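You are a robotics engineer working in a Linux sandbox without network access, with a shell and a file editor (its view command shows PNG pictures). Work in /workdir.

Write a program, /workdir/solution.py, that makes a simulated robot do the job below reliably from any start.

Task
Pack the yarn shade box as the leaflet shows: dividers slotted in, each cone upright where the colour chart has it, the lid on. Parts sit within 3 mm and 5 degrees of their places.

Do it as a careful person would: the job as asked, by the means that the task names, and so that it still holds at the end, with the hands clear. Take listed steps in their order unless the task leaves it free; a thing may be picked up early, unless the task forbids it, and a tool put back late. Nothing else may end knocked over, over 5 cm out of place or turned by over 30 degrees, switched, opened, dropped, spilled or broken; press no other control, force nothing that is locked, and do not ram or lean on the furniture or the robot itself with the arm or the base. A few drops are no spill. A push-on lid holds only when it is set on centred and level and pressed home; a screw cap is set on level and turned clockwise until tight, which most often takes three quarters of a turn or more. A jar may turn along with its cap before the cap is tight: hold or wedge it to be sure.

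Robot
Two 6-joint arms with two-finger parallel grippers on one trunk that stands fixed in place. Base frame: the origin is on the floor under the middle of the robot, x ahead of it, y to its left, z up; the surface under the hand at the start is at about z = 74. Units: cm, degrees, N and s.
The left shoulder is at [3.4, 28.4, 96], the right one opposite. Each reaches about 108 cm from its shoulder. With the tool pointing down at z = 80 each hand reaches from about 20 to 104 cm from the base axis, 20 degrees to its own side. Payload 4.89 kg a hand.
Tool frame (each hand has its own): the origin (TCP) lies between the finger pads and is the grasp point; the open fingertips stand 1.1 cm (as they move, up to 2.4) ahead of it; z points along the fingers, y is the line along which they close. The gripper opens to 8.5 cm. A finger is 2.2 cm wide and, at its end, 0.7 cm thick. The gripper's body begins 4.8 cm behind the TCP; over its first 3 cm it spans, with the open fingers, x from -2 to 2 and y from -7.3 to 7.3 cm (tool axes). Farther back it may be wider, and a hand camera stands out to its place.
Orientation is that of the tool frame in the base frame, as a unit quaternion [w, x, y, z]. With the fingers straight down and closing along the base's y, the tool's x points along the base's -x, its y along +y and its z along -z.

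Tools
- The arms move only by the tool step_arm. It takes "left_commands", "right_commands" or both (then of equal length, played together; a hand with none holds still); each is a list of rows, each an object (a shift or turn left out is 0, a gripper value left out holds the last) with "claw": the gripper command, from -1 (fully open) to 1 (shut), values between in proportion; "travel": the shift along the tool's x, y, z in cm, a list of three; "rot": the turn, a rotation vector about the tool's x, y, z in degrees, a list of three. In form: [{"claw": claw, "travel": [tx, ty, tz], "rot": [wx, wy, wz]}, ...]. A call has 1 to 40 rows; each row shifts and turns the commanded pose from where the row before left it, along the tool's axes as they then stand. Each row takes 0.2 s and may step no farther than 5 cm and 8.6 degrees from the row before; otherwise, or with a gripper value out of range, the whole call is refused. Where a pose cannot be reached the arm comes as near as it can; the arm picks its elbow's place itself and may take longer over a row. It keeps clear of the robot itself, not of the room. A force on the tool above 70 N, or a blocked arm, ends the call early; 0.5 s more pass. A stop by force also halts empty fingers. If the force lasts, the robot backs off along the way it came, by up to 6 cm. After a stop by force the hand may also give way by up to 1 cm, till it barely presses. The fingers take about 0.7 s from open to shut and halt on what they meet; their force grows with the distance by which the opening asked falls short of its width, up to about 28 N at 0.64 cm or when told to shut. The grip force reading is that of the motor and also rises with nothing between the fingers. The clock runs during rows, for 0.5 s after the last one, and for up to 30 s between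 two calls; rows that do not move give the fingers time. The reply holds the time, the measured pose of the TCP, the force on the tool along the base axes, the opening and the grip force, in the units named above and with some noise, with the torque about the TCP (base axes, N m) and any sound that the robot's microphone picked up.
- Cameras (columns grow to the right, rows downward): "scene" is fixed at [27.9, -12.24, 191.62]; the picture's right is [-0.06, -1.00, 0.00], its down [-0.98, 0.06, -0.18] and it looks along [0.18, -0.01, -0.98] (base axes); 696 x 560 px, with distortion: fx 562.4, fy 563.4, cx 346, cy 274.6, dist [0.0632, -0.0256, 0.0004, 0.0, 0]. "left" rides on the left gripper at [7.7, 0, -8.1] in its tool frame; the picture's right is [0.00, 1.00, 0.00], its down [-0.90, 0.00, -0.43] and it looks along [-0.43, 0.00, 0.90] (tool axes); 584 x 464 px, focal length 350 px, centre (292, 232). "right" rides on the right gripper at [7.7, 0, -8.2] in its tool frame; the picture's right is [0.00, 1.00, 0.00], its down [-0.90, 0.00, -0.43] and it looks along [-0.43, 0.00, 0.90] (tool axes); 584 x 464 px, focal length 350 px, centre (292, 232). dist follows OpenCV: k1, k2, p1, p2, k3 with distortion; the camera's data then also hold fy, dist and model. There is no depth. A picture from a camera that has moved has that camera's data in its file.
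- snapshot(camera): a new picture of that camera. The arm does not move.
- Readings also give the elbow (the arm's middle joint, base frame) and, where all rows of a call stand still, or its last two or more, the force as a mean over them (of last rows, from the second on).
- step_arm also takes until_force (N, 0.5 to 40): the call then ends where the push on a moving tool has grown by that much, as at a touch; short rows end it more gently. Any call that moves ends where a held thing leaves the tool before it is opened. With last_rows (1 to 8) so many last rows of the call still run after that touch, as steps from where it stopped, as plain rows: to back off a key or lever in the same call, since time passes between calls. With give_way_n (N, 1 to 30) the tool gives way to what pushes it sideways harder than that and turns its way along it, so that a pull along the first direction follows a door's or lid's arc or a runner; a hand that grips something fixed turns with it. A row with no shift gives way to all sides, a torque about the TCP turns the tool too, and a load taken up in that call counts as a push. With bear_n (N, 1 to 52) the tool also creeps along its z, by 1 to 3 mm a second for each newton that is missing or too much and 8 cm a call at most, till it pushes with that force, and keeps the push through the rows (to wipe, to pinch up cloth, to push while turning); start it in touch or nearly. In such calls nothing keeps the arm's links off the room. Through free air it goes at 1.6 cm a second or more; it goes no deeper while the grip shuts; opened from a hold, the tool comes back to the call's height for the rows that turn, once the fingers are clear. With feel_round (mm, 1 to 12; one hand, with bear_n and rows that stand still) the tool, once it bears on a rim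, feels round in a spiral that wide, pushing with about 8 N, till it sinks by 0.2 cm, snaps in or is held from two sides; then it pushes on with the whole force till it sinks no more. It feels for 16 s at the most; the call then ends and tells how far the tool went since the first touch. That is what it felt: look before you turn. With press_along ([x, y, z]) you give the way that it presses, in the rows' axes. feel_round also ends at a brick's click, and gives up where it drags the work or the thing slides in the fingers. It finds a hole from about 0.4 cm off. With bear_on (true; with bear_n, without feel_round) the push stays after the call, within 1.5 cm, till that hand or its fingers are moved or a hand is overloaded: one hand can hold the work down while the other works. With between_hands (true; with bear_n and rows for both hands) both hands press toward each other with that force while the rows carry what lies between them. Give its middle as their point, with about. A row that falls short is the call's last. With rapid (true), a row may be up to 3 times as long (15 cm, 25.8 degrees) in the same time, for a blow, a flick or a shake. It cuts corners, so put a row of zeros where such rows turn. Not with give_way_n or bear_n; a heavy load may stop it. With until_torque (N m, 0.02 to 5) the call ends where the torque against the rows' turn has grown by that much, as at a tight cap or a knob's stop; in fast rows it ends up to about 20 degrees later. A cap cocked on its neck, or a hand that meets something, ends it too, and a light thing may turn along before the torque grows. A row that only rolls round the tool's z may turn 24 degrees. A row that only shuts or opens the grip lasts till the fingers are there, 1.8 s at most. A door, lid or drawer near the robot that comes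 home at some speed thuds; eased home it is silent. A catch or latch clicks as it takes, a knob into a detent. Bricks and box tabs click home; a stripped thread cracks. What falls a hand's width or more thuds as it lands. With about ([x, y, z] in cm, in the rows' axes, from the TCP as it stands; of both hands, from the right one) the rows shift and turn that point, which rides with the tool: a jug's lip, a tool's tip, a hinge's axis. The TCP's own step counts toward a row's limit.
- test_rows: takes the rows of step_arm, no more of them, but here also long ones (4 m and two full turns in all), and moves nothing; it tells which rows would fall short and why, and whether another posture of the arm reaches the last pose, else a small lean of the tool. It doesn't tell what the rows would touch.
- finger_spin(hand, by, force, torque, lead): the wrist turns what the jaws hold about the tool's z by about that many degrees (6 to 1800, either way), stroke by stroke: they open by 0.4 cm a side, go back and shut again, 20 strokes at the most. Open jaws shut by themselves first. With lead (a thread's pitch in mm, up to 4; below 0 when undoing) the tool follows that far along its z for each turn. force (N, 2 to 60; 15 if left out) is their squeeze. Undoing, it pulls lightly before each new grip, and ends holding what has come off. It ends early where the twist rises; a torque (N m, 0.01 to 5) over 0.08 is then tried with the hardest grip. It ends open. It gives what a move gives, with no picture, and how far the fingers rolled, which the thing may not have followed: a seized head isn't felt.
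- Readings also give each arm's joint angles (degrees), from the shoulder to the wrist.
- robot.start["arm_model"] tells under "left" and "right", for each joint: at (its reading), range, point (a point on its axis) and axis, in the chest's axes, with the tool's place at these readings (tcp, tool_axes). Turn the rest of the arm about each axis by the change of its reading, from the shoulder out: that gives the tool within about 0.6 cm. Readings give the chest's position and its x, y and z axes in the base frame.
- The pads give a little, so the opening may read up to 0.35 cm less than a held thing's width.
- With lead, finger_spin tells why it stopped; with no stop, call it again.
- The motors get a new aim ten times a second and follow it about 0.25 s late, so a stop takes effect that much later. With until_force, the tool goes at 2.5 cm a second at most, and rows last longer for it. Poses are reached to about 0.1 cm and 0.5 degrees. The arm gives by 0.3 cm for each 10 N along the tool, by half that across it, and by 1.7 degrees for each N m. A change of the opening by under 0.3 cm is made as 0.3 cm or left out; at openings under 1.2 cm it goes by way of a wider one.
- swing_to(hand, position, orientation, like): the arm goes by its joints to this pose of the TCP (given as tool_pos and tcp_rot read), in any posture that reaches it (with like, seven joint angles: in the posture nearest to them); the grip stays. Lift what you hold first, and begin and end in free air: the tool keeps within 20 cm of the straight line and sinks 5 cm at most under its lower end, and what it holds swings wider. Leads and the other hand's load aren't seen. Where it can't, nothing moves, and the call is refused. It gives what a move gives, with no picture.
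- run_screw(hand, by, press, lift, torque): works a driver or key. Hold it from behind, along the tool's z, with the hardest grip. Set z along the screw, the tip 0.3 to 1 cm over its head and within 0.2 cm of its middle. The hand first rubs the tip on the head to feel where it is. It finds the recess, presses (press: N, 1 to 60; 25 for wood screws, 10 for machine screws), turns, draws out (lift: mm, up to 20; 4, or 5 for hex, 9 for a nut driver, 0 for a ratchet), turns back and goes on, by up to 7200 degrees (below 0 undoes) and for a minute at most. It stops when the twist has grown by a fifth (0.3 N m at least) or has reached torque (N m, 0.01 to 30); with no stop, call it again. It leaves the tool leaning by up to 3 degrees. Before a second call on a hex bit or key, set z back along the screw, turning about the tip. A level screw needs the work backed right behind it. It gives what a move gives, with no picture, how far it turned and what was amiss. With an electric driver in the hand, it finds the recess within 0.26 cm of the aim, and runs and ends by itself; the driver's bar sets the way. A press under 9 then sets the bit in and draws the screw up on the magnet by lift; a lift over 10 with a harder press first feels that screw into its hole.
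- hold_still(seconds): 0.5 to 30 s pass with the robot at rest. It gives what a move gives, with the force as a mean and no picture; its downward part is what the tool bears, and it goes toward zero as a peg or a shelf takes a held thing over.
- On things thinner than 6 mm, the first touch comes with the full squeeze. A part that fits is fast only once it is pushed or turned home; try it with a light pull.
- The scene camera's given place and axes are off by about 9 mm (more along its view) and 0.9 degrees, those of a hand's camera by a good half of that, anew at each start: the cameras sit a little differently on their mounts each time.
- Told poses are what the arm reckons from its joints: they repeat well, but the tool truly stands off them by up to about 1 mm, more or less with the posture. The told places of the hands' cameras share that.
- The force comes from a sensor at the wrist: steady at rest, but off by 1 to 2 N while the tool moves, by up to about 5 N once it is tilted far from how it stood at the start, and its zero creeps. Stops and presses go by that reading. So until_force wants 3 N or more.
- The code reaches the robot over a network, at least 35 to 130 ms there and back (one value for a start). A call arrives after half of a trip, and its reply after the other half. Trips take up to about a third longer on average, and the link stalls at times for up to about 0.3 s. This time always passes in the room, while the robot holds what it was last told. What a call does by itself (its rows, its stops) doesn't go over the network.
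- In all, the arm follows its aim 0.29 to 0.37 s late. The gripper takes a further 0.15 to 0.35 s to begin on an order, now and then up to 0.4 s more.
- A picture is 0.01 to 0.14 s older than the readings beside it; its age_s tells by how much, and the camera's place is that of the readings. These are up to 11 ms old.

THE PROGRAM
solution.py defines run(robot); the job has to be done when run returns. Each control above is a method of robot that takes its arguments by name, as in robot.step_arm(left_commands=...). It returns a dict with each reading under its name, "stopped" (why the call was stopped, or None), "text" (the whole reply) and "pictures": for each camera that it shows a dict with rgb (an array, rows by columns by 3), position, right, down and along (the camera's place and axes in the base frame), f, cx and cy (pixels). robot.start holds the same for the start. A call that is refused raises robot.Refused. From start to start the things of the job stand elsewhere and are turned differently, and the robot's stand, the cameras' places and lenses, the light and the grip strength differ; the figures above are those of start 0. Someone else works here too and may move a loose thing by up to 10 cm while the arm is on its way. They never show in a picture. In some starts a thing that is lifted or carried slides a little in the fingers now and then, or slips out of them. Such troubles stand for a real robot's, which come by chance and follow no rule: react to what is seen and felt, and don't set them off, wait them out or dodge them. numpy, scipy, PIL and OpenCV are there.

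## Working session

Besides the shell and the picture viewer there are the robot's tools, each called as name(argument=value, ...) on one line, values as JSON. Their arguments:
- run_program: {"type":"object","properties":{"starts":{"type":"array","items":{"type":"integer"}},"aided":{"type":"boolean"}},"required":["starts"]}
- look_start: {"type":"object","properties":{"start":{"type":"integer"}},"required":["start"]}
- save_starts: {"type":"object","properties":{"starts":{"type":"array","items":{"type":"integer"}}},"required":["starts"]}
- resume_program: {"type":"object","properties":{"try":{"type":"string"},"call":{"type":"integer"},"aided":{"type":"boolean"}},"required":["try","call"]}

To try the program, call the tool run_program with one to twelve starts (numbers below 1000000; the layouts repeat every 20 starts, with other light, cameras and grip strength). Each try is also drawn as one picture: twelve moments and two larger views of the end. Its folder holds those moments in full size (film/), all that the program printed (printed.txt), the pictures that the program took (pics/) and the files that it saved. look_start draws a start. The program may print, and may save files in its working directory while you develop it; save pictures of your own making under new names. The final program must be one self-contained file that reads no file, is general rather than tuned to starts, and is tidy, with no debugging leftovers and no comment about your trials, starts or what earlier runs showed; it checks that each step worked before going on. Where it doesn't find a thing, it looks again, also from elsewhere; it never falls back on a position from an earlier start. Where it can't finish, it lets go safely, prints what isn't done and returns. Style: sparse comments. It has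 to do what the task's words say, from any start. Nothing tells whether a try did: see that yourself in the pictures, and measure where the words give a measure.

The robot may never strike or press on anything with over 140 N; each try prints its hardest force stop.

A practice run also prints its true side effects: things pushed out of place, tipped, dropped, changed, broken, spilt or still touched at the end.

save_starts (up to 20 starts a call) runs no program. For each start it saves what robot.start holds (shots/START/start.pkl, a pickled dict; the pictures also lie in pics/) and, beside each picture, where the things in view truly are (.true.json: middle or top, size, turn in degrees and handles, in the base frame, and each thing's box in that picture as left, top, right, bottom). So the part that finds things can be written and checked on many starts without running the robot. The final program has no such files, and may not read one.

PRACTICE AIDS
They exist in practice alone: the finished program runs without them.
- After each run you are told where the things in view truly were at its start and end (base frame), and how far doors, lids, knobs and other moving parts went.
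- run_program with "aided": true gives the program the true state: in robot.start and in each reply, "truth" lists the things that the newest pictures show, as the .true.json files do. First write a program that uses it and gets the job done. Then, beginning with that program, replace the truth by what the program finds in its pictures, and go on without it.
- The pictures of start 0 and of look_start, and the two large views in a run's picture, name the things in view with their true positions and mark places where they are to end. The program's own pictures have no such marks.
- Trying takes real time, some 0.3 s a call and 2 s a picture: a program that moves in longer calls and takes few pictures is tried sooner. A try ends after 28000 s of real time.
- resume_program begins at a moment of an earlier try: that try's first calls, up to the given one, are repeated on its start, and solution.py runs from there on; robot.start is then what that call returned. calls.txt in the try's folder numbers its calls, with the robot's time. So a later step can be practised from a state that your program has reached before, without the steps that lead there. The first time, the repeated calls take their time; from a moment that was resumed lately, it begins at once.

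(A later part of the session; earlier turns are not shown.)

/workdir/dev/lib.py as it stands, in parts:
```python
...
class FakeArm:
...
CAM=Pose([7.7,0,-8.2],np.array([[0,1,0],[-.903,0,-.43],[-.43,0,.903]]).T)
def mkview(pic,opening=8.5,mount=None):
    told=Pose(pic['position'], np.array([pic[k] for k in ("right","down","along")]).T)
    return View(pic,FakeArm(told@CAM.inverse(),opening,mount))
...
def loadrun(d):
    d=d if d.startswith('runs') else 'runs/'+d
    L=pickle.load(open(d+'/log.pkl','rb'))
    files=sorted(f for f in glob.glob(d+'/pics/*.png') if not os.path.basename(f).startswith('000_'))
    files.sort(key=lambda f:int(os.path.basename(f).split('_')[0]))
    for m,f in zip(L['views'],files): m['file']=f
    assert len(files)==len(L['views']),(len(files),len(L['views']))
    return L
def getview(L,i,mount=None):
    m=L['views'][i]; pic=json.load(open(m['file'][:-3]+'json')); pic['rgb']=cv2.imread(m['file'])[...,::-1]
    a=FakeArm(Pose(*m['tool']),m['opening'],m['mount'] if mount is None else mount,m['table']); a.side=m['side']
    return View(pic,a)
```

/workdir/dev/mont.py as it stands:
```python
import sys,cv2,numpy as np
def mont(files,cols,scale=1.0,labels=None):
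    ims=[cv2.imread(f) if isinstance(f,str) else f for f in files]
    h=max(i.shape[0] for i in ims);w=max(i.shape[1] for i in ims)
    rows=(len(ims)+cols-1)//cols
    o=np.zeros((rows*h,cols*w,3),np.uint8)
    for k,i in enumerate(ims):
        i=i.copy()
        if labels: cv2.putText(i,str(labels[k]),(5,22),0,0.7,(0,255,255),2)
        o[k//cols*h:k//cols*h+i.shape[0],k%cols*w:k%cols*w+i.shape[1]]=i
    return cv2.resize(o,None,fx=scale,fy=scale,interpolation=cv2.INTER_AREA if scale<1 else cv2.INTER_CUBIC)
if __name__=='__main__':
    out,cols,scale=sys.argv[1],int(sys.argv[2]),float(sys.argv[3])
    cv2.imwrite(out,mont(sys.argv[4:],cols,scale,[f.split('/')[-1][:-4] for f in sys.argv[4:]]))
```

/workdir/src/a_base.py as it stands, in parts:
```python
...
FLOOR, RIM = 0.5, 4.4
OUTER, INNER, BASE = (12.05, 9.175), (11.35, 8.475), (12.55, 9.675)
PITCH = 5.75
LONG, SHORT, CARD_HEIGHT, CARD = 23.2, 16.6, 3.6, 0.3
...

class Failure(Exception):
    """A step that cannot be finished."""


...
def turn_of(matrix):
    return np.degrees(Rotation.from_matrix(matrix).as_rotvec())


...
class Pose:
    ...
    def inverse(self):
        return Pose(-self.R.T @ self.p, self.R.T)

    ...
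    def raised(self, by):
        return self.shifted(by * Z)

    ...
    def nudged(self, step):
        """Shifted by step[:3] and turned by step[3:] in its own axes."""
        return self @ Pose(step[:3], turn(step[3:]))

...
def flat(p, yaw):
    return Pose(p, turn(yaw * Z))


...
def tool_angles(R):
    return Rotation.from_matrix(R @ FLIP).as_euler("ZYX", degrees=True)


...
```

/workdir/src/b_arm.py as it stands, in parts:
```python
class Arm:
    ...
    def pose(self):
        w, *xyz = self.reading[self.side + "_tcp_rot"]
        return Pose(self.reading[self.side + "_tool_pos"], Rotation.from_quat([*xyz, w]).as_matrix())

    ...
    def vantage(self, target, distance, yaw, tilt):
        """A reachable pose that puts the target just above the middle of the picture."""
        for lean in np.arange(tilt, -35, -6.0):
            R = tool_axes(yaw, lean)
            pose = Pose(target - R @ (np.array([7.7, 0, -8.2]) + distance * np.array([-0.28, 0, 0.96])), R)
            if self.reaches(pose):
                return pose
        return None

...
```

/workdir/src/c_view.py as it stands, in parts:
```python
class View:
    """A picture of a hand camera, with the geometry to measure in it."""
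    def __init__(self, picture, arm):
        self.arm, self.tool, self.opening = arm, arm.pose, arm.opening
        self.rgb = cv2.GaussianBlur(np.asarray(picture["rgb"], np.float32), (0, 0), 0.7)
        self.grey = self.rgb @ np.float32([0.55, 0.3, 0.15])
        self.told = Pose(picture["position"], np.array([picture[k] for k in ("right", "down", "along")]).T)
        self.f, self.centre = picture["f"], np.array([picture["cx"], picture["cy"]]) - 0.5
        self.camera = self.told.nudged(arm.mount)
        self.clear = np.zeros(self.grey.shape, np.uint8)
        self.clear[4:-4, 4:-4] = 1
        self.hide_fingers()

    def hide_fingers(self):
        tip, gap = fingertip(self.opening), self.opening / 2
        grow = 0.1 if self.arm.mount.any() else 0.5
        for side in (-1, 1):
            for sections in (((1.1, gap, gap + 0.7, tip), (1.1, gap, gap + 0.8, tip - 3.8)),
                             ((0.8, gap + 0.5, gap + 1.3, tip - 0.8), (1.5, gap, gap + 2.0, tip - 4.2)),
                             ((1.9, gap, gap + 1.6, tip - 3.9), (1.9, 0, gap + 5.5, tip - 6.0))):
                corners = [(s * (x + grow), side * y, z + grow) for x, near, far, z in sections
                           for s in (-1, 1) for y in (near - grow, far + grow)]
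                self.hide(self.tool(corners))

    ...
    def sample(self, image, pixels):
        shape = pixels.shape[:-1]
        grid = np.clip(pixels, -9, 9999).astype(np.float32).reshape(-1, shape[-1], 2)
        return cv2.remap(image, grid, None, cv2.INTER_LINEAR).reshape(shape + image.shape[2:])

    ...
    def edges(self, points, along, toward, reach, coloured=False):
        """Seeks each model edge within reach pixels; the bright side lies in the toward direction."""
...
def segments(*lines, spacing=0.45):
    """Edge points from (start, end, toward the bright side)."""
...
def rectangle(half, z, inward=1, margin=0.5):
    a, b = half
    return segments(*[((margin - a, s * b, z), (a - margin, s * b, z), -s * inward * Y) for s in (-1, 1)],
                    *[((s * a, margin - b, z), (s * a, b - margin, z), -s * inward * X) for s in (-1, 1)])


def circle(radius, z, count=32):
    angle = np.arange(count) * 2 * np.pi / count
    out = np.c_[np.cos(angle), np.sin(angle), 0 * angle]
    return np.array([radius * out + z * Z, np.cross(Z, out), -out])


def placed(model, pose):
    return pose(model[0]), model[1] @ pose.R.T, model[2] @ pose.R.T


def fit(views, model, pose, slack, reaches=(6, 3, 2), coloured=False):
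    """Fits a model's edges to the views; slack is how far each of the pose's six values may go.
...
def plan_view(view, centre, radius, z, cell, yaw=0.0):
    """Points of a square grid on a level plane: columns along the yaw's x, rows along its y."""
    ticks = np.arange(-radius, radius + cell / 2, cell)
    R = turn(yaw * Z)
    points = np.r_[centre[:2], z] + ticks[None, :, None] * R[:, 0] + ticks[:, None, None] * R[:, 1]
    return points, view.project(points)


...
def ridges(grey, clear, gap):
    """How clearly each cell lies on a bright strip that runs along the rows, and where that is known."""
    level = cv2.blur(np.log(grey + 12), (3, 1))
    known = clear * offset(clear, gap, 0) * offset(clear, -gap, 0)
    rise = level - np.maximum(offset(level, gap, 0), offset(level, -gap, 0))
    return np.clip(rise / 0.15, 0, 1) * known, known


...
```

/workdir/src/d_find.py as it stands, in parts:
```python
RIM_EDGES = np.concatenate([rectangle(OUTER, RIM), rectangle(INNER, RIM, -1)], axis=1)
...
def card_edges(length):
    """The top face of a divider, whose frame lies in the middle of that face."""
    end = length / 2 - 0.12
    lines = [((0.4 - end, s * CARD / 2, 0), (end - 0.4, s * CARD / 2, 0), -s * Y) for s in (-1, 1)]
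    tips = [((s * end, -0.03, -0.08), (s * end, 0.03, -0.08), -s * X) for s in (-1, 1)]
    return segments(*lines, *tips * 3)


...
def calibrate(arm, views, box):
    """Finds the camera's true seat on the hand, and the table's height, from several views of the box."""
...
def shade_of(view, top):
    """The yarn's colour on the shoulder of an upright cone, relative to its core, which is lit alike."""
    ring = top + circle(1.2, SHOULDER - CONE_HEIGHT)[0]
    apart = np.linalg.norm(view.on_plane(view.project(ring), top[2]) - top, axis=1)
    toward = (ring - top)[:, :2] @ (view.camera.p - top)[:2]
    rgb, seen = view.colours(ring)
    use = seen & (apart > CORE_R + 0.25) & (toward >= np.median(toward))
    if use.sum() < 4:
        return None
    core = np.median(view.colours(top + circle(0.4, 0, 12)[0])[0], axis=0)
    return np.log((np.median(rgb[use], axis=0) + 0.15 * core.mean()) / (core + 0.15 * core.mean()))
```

View /workdir/dev/b.png

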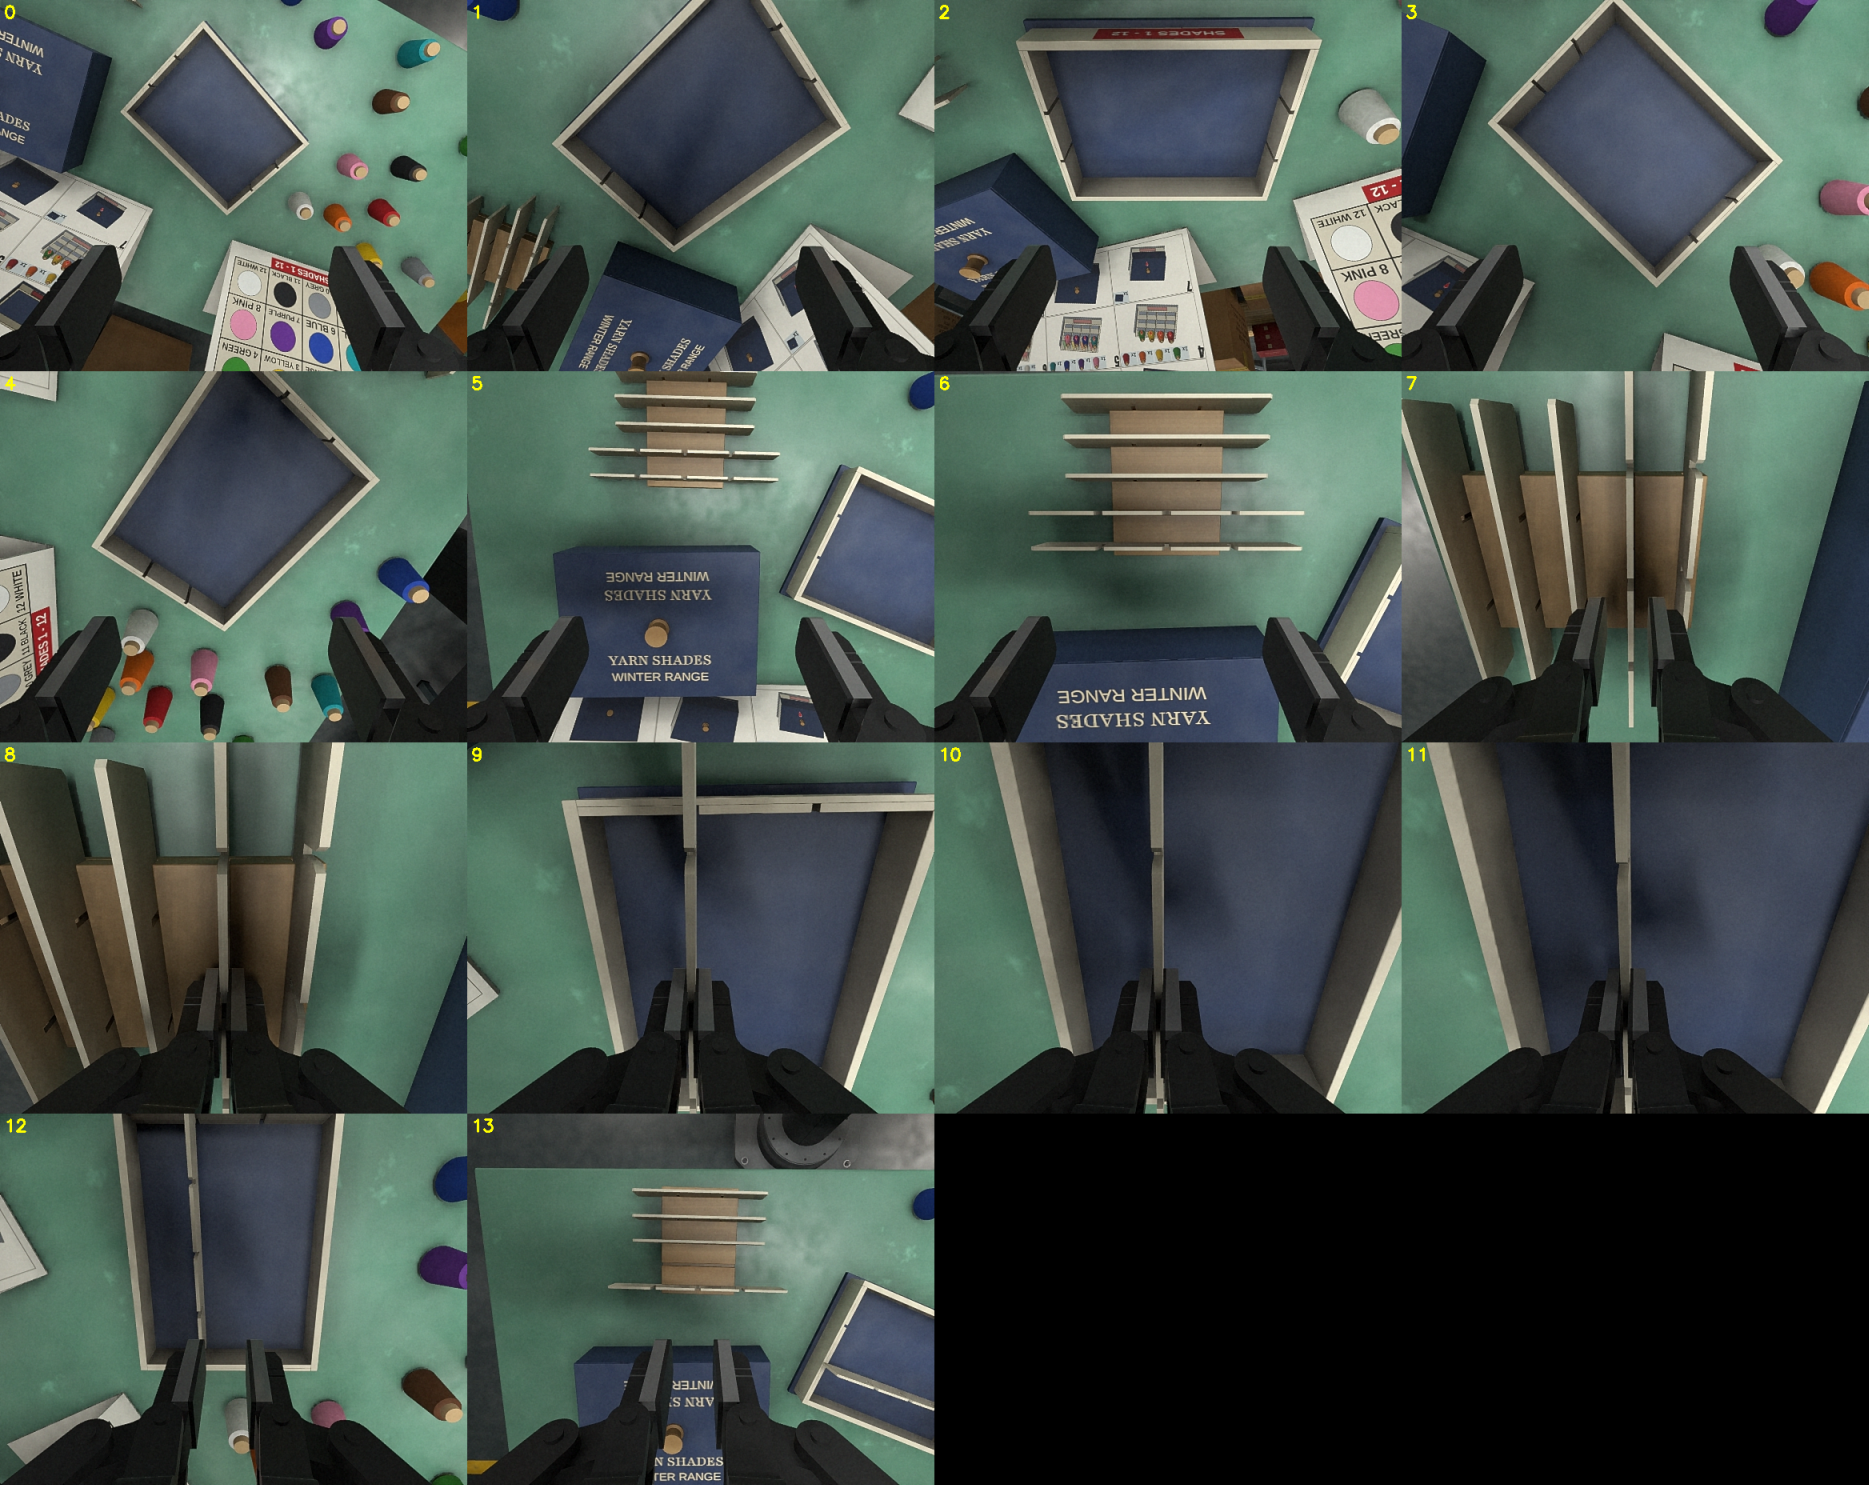

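View /workdir/dev/a.png

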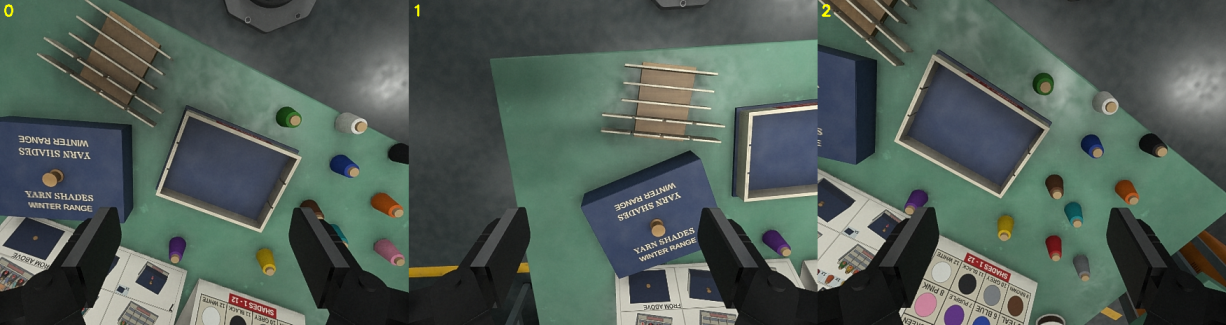

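```bash
cd /workdir; cat > dev/t3.py <<'E'
from lib import *
L=loadrun('005_start0')
log=pickle.load(open('runs/003_start0/log.pkl','rb'))
A=[getview(L,i) for i in range(1,5)]
B=[mkview(l['pic']) for l in log[:8]]
box=flat((59.3,-6,74),67.8)
for name,V in (('A',A),('B',B),('AB',A+B)):
    m,b,g=calibrate(V[0].arm,V,box); print(name,m,b.p,b.yaw,g)
    for v in V:
        p,s=fit([v],RIM_EDGES,b,(3,3,3,5,5,5),(2,2)); e=b.inverse()@p; print('   ',e.p,turn_of(e.R),round(s,2))
for i in range(0,14):
    v=getview(L,i); e=v.tool.inverse()@v.told; print(e.p,turn_of(CAM.R.T@e.R))
E
python3 dev/t3.py
```

```text
A [ 0.348 -0.197  0.174 -0.338 -0.056 -0.   ] [59.314 -5.993 74.023] 67.55674616729362 0.9902840059790733
    [-0.004 -0.001  0.004] [-0.014 -0.007  0.03 ] 1.0
    [-0.004 -0.003 -0.016] [ 0.059 -0.179  0.025] 0.96
    [ 0.003 -0.     0.01 ] [-0.048 -0.024 -0.004] 1.0
    [ 0.003  0.003 -0.002] [ 0.103 -0.101  0.003] 0.99
B [ 0.345 -0.219  0.23  -0.28  -0.004 -0.252] [59.322 -5.993 73.974] 67.81693975295609 0.9963069347558473
    [ 0.001  0.02  -0.041] [ 0.167 -0.021  0.001] 1.0
    [-0.     0.007 -0.008] [ 0.075 -0.07   0.019] 1.0
    [-0.018 -0.004  0.003] [ 0.04  -0.075 -0.012] 1.0
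    [ 0.036 -0.009  0.025] [-0.008 -0.071 -0.044] 0.99
    [-0.006  0.005  0.025] [ 0.103 -0.037  0.033] 1.0
    [-0.024 -0.008 -0.004] [0.006 0.033 0.028] 1.0
    [ 0.016  0.002 -0.002] [0.115 0.079 0.01 ] 1.0
    [0.005 0.037 0.012] [ 0.121 -0.07   0.064] 1.0
AB [ 0.35  -0.248  0.228 -0.358 -0.025 -0.172] [59.318 -5.997 73.977] 67.73326433521454 0.9936474325039704
    [ 0.005  0.014 -0.018] [0.001 0.041 0.021] 1.0
    [-0.005 -0.008 -0.038] [ 0.036 -0.078 -0.006] 0.96
    [-0.016  0.037 -0.   ] [-0.044 -0.055 -0.007] 1.0
    [-0.003  0.003 -0.023] [ 0.08  -0.148 -0.004] 0.99
    [-0.001 -0.003 -0.039] [ 0.073 -0.015  0.007] 1.0
    [ 0.002 -0.006 -0.004] [-0.008 -0.056  0.018] 1.0
    [ 0.    -0.01   0.007] [ 0.058 -0.151 -0.01 ] 1.0
    [ 0.052 -0.004  0.028] [ 0.061 -0.109 -0.041] 0.99
    [-0.004 -0.01   0.029] [ 0.024 -0.053  0.037] 1.0
    [-0.031 -0.008  0.   ] [-0.01   0.111  0.031] 1.0
    [ 0.017 -0.009 -0.002] [0.032 0.099 0.013] 1.0
    [0.008 0.026 0.016] [ 0.062 -0.115  0.077] 1.0
[ 7.691 -0.087 -8.204] [-0.023  0.05   0.094]
[ 7.594 -0.011 -8.213] [-0.001 -0.083  0.059]
[ 7.618 -0.053 -8.177] [ 0.055 -0.095  0.167]
[ 7.73  -0.107 -8.225] [0.023 0.084 0.081]
[ 7.806 -0.007 -8.222] [-0.098  0.018  0.064]
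[ 7.672 -0.099 -8.226] [0.014 0.079 0.001]
[ 7.7   -0.084 -8.217] [0.051 0.093 0.046]
[ 7.597  0.008 -8.218] [-0.059 -0.1    0.023]
[ 7.598  0.031 -8.194] [ 0.005 -0.062  0.024]
[ 7.789 -0.038 -8.244] [0.028 0.051 0.004]
[ 7.778 -0.048 -8.238] [0.009 0.021 0.048]
[ 7.729 -0.057 -8.248] [0.049 0.097 0.124]
[ 7.775 -0.05  -8.208] [-0.075  0.124  0.105]
[ 7.709 -0.127 -8.245] [0.042 0.077 0.034]
```

```bash
cd /workdir; cat > dev/t3.py <<'E'
from lib import *
for r in ('005_start0','005_start1'):
  L=loadrun(r)
  for i in range(len(L['views'])):
    v=getview(L,i); print(i,v.tool.p,round(tool_angles(v.tool.R)[0]),v.told.p-v.tool([7.7,0,-8.21]), v.tool.R@CAM.R@turn_of((v.tool.R@CAM.R).T@v.told.R))
L=loadrun('005_start0')
strip = segments(*[((1.4, s * CARD / 2, 0), (7.8, s * CARD / 2, 0), -s * Y) for s in (-1, 1)], spacing=0.15)
for m in ([ 0.348,-0.197,0.174,-0.338,-0.056,0],[0.345,-0.219,0.23,-0.28,-0.004,-0.252]):
  for i in (8,9,10,11):
    v=getview(L,i,m); base=v.told@CAM.inverse()
    p,s=fit([v],strip,base@Pose((0,0,.55)),(0,1,0,0,0,5),(8,3,2)); e=base.inverse()@p; print(i,e.p,turn_of(e.R),s)
E
python3 dev/t3.py
```

```text
0 [ 59.85  -3.08 114.32] 24 [ 0.043 -0.076 -0.007] [ 0.079  0.01  -0.075]
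1 [59.11 -5.94 98.09] -63 [ 0.039 -0.099  0.003] [-0.023  0.043 -0.089]
2 [53.36 -3.86 96.98] -23 [ 0.061 -0.083 -0.006] [ 0.064  0.033 -0.187]
3 [66.32 -3.41 96.51] 22 [ 0.02  -0.107  0.027] [ 0.071  0.053 -0.078]
4 [59.4  -6.67 98.01] 107 [ 0.038 -0.1    0.013] [ 0.08   0.07  -0.051]
5 [ 56.92 -33.04 104.02] 0 [ 0.032 -0.099  0.007] [0.078 0.014 0.012]
6 [ 49.78 -35.    92.22] -1 [ 0.    -0.084  0.007] [ 0.1    0.049 -0.03 ]
7 [ 44.75 -34.88  82.75] -91 [ 0.006 -0.103  0.008] [-0.057  0.082 -0.064]
8 [ 44.81 -34.89  78.78] -92 [ 0.028 -0.103 -0.016] [ 0.006  0.045 -0.048]
9 [ 60.39 -11.23  85.07] 67 [-0.001 -0.097  0.033] [-0.007  0.055  0.019]
10 [62.   -7.02 82.92] 68 [ 0.015 -0.091  0.027] [ 0.007  0.041 -0.034]
11 [61.97 -7.13 81.14] 68 [ 0.042 -0.048  0.039] [ 0.008  0.149 -0.07 ]
12 [60.4  -3.4  94.99] 68 [ 0.018 -0.088  0.008] [ 0.126  0.11  -0.063]
13 [ 48.29 -34.58 104.29] 0 [ 0.002 -0.127  0.037] [ 0.082  0.042 -0.021]
0 [ 59.86  -3.04 114.37] 25 [-0.005 -0.11   0.017] [-0.03  -0.039 -0.   ]
1 [ 59.85 -31.97 114.34] -3 [ 0.019 -0.112  0.002] [ 0.036 -0.054  0.023]
2 [ 56.77   9.82 114.15] 35 [ 0.025 -0.118  0.032] [ 0.048 -0.035 -0.016]
3 [ 47.87  -3.02 114.34] 30 [ 0.037 -0.1    0.002] [-0.057 -0.041  0.013]
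4 [ 47.88 -31.99 114.27] -4 [ 0.    -0.11   0.015] [ 0.033 -0.134  0.025]
5 [ 47.9   11.99 114.27] 41 [ 0.004 -0.136  0.009] [-0.008 -0.096  0.017]
6 [ 68.31  -4.38 114.1 ] 21 [ 0.038 -0.101  0.024] [0.021 0.022 0.019]
7 [ 71.8  -31.99 114.31] -2 [-0.009 -0.091 -0.005] [-0.042 -0.103  0.06 ]
8 [ 65.29   8.16 113.51] 31 [ 0.025 -0.127 -0.015] [ 0.039 -0.059 -0.011]
8 [ 0.    -0.029  0.55 ] [-0.    -0.     0.204] 0.9428571428571428
9 [-0.     0.041  0.55 ] [0.    0.    0.192] 0.5277777777777778
10 [-0.     0.048  0.55 ] [-0.    -0.     0.131] 0.5277777777777778
11 [-0.     0.057  0.55 ] [ 0.    -0.    -0.039] 0.5
8 [ 0.    -0.004  0.55 ] [ 0.    -0.    -0.062] 0.9428571428571428
9 [-0.     0.065  0.55 ] [-0.    -0.    -0.068] 0.5277777777777778
10 [-0.     0.072  0.55 ] [-0.     0.    -0.127] 0.5277777777777778
11 [-0.    0.08  0.55] [ 0.    -0.    -0.293] 0.5070422535211268
```

```bash
cd /workdir; cat > dev/t3.py <<'E'
from lib import *
L=loadrun('005_start0')
box=flat((59.3,-6,74),67.8)
for mode in range(3):
    V=[getview(L,i) for i in (0,1,2,3,4,5,6,12,13)]
    for v in V:
        if mode==1: T=Pose(v.tool.p,v.told.R@CAM.R.T); v.told=Pose(T([7.7,0,-8.21]),v.told.R)
        if mode==2: v.told=v.tool@CAM
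    a=FakeArm(None,0)
    m,b,g=calibrate(a,V,box); print(mode,m,b.p,b.yaw,g)
    E=[]
    for v in V[:5]+V[7:8]:
        p,s=fit([v],RIM_EDGES,b,(3,3,3,0,0,5),(2,2)); e=b.inverse()@p; E.append(np.r_[e.p,e.yaw])
    print(np.array(E).T)
import PIL.Image
ims=[]
for i,c in ((13,(47.8,-34.7)),(6,(44.8,-34.7))):
    v=getview(L,i); pts,pix=plan_view(v,np.array(c),14,78.22,.15,88.7)
    g=v.sample(v.grey,pix); r,k=ridges(g,np.float32(v.sample(v.clear,pix)),3)
    ims+=[cv2.cvtColor(np.uint8(x),cv2.COLOR_GRAY2BGR) for x in (g,r*255)]
cv2.imwrite('dev/a.png',mont(ims,4,2))
E
python3 dev/t3.py
```

```text
0 [ 0.48  -0.165  0.162 -0.287 -0.205 -0.35 ] [59.32  -5.987 74.036] 67.87169913976227 0.8313359964491789
[[-0.01  -0.006 -0.012  0.011 -0.013  0.054]
 [-0.017 -0.005 -0.003  0.018  0.016 -0.086]
 [-0.142  0.008 -0.022  0.014  0.013  0.038]
 [-0.034  0.011 -0.083  0.015 -0.013 -0.123]]
1 [ 0.446 -0.228  0.206 -0.374 -0.156 -0.337] [59.296 -5.895 73.98 ] 67.87690958581858 0.810918774966711
[[-0.014  0.001 -0.011  0.009 -0.014  0.041]
 [-0.015 -0.001  0.007  0.016  0.023 -0.118]
 [-0.133  0.014  0.007 -0.006 -0.003  0.023]
 [-0.043  0.01  -0.084  0.005 -0.012 -0.126]]
2 [ 0.455 -0.227  0.216 -0.405 -0.157 -0.353] [59.328 -5.91  73.974] 68.00276285844024 0.802754331408263
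[[-0.031  0.009 -0.003  0.    -0.018  0.03 ]
 [-0.024  0.003  0.008  0.012  0.042 -0.131]
 [-0.135  0.008  0.016 -0.027 -0.014  0.021]
 [-0.075 -0.018  0.007 -0.029 -0.074 -0.175]]
```

View /workdir/dev/a.png

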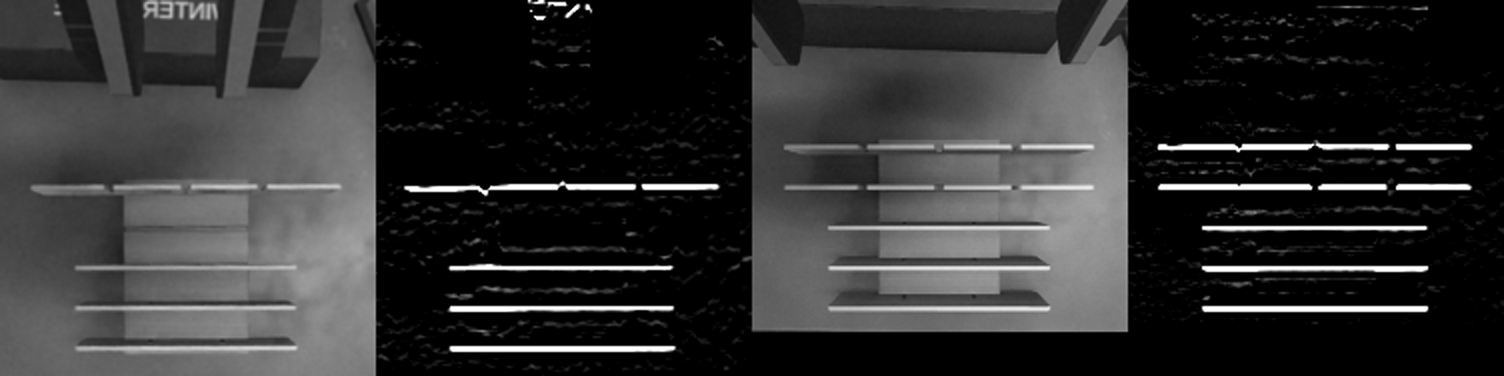

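```bash
cd /workdir; cat > dev/t3.py <<'E'
from lib import *
L=loadrun('005_start0')
log=pickle.load(open('runs/003_start0/log.pkl','rb'))
box=flat((59.3,-6,74),67.8)
V=[getview(L,i) for i in (0,1,2,3,4,9)]+[mkview(l['pic']) for l in log[:8]]
for v in V: v.k=0
def project(self, points):
    q = (np.asarray(points) - self.camera.p) @ self.camera.R
    q=q[..., :2] / np.maximum(q[..., 2:], 0.01)
    return q*(1+self.k*np.minimum((q**2).sum(-1,keepdims=True),2)) * self.f + self.centre
View.project=project
for free in ([],[10],[11],[10,11],[12,13,14,15],[10,11,12,13,14,15],[16,17]):
    idx=list(range(10))+free
    X0=np.zeros(18); X0[:6]=[0.345,-0.219,0.23,-0.28,-0.004,-0.252]
    def apply(y):
        x=X0.copy(); x[idx]=y
        for v in V: v.camera=v.told.nudged(x[:6]); v.f=350+x[10]; v.k=x[11]/100; v.centre=np.array([291.5,231.5])+x[16:18]
        M=np.concatenate([rectangle(OUTER, RIM), rectangle(INNER, RIM, -1)], axis=1); n=M.shape[1]//2
        M[0,:n,:2]*=1+x[12:14]/OUTER; M[0,n:,:2]*=1+x[14:16]/INNER
        return placed(M,box.nudged(np.r_[x[6:9],0,0,x[9]]))
    def errs(y):
        P=apply(y)[0]
        return [((v.project(P)-f)*n).sum(1)[g] for v,(f,n,_,g) in zip(V,seen)]
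    y=X0[idx]
    for reach in (5,3,2):
        M=apply(y); seen=[v.edges(*M,reach) for v in V]
        y=least_squares(lambda y:np.concatenate(errs(y)),y,loss='soft_l1',f_scale=.3).x
    print(free,y); print('   ',np.array([np.median(abs(e)) for e in errs(y)]))
E
python3 dev/t3.py
```

```text
[] [ 0.399 -0.254  0.23  -0.367 -0.118 -0.165  0.007 -0.014 -0.024 -0.102]
    [0.343 0.122 0.243 0.358 0.084 0.279 0.175 0.103 0.178 0.21  0.236 0.179 0.22  0.101]
[10] [ 0.366 -0.278  0.357 -0.405 -0.06  -0.171  0.008 -0.01  -0.018 -0.086 -1.746]
    [0.206 0.126 0.262 0.358 0.112 0.459 0.111 0.141 0.244 0.305 0.24  0.235 0.216 0.119]
[11] [ 0.404 -0.247  0.208 -0.351 -0.128 -0.165  0.008 -0.013 -0.022 -0.105  0.359]
    [0.359 0.119 0.272 0.354 0.084 0.307 0.161 0.105 0.166 0.224 0.231 0.175 0.226 0.11 ]
[10, 11] [ 0.371 -0.271  0.334 -0.391 -0.069 -0.173  0.009 -0.01  -0.017 -0.087 -1.683  0.29 ]
    [0.222 0.128 0.283 0.351 0.114 0.495 0.1   0.147 0.231 0.31  0.231 0.236 0.213 0.128]
[12, 13, 14, 15] [ 0.397 -0.216  0.463 -0.282 -0.121 -0.178  0.007 -0.012 -0.01  -0.094 -0.101 -0.085 -0.104 -0.08 ]
    [0.152 0.074 0.193 0.121 0.097 0.278 0.114 0.135 0.196 0.353 0.132 0.118 0.316 0.19 ]
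[10, 11, 12, 13, 14, 15] [ 0.389 -0.223  0.493 -0.296 -0.106 -0.182  0.007 -0.012 -0.008 -0.085 -0.285 -0.211 -0.1   -0.084 -0.103 -0.08 ]
    [0.159 0.064 0.19  0.13  0.091 0.289 0.105 0.133 0.193 0.358 0.141 0.122 0.325 0.175]
[16, 17] [ 0.386 -0.275  0.252 -0.09  -0.218 -0.16   0.005 -0.012 -0.017 -0.113 -0.832 -2.121]
    [0.269 0.134 0.208 0.341 0.079 0.356 0.244 0.13  0.196 0.202 0.236 0.141 0.232 0.105]
```

```bash
cd /workdir; python3 - <<'E'
s=open('src/a_base.py').read()
s=s.replace("(12.05, 9.175), (11.35, 8.475), (12.55, 9.675)","(11.95, 9.1), (11.25, 8.4), (12.55, 9.7)").replace("PITCH = 5.75","PITCH = 5.7")
s=s.replace('''

class Failure''','''CAMERA_PLACE = np.array([7.7, 0.0, -8.2])
CAMERA_AXES = np.array([[0, -0.9028, -0.43], [1, 0, 0], [0, -0.43, 0.9028]])


class Failure''',1)
open('src/a_base.py','w').write(s)
s=open('src/b_arm.py').read()
s=s.replace("np.array([7.7, 0, -8.2])","CAMERA_PLACE")
open('src/b_arm.py','w').write(s)
s=open('src/c_view.py').read()
s=s.replace('''        self.arm, self.tool, self.opening = arm, arm.pose, arm.opening
''','''        self.arm, self.opening = arm, arm.opening
        axes = np.array([picture[k] for k in ("right", "down", "along")]).T
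        self.tool = Pose(arm.pose.p, axes @ CAMERA_AXES.T)
        self.told = Pose(self.tool(CAMERA_PLACE), axes)
''').replace('''        self.told = Pose(picture["position"], np.array([picture[k] for k in ("right", "down", "along")]).T)
''','')
s=s.replace("((1.9, gap, gap + 1.6, tip - 3.9), (1.9, 0, gap + 5.5, tip - 6.0))","((1.5, gap + 0.2, gap + 1.8, tip - 4.0), (1.9, gap + 0.2, gap + 5.5, tip - 6.3))")
open('src/c_view.py','w').write(s)
E
cat > dev/t3.py <<'E'
from lib import *
L=loadrun('005_start0')
log=pickle.load(open('runs/003_start0/log.pkl','rb'))
box=flat((59.3,-6,74),67.8)
for V in ([getview(L,i) for i in (1,2,3,4)],[getview(L,i) for i in (0,1,2,3,4)],[mkview(l['pic']) for l in log[:8]]):
    m,b,g=calibrate(FakeArm(None,0),V,box); print(m,b.p,b.yaw,g)
V=[mkview(l['pic'],8.5,m) for l in log[:19]]
def solve(V,model,x,coloured=True):
    for reach in (5,3,2):
        M=model(x); seen=[v.edges(*M,reach,coloured) for v in V]
        def errs(x):
            P=model(x)[0]; return np.concatenate([((v.project(P)-f)*n).sum(1)[g] for v,(f,n,_,g) in zip(V,seen)])
        x=least_squares(errs,x,loss='cauchy',f_scale=.4).x
    return x,np.median(abs(errs(x)))
def lid(x):
    M=rectangle(BASE,0); M[0,:,:2]*=x[4:6]/BASE
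    return placed(M,flat(x[:3],x[3]))
print('lid',solve([V[i] for i in (13,14,15)],lid,np.array([66.35,-37.9,80.55,90.8,12.55,9.7])))
print('knob',solve([V[i] for i in (13,14,15,16)],lambda x:placed(circle(x[3],0),Pose(x[:3])),np.array([66.4,-37.85,82.9,1.32])))
print('core',solve([V[i] for i in (0,2,3)],lambda x:placed(circle(x[3],0),Pose(x[:3])),np.array([55.9,17.85,80,.87])))
print('shoulder',solve([V[i] for i in (0,2,3)],lambda x:placed(circle(x[3],0),Pose(x[:3])),np.array([55.9,17.85,79.2,1.47])))
print('floor',solve([V[i] for i in (0,1,2,5,6)],lambda x:placed(rectangle(INNER,0),b.raised(x[0])),np.array([.5])))
print('card',solve([V[i] for i in (8,9,10,11,12)],lambda x:placed(card_edges(SHORT),flat(x[:3],x[3])),np.array([38.8,-34.65,78.2,89]),False))
E
python3 dev/t3.py
```

```text
[ 0.347 -0.257  0.447 -0.354 -0.054 -0.087] [59.288 -5.904 73.972] 67.64238970114297 0.9909297052154195
[ 0.402 -0.274  0.447 -0.383 -0.154 -0.092] [59.286 -5.904 73.971] 67.61613420021949 0.9922155688622755
[ 0.348 -0.224  0.465 -0.286 -0.016 -0.252] [59.321 -5.993 73.969] 67.81278994450402 0.9954356846473029
lid (array([ 66.386, -37.86 ,  80.52 ,  90.753,  12.394,   9.54 ]), np.float64(0.14944906589452941))
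knob (array([ 66.381, -37.848,  82.964,   1.304]), np.float64(0.26078392035131803))
core (array([55.928, 17.782, 80.042,  0.86 ]), np.float64(0.20614655549789568))
shoulder (array([55.916, 17.795, 79.127,  1.451]), np.float64(0.15808013174296764))
floor (array([0.904]), np.float64(0.24830169589295392))
card (array([ 38.824, -34.587,  78.178,  88.954]), np.float64(0.3212669272996284))
```

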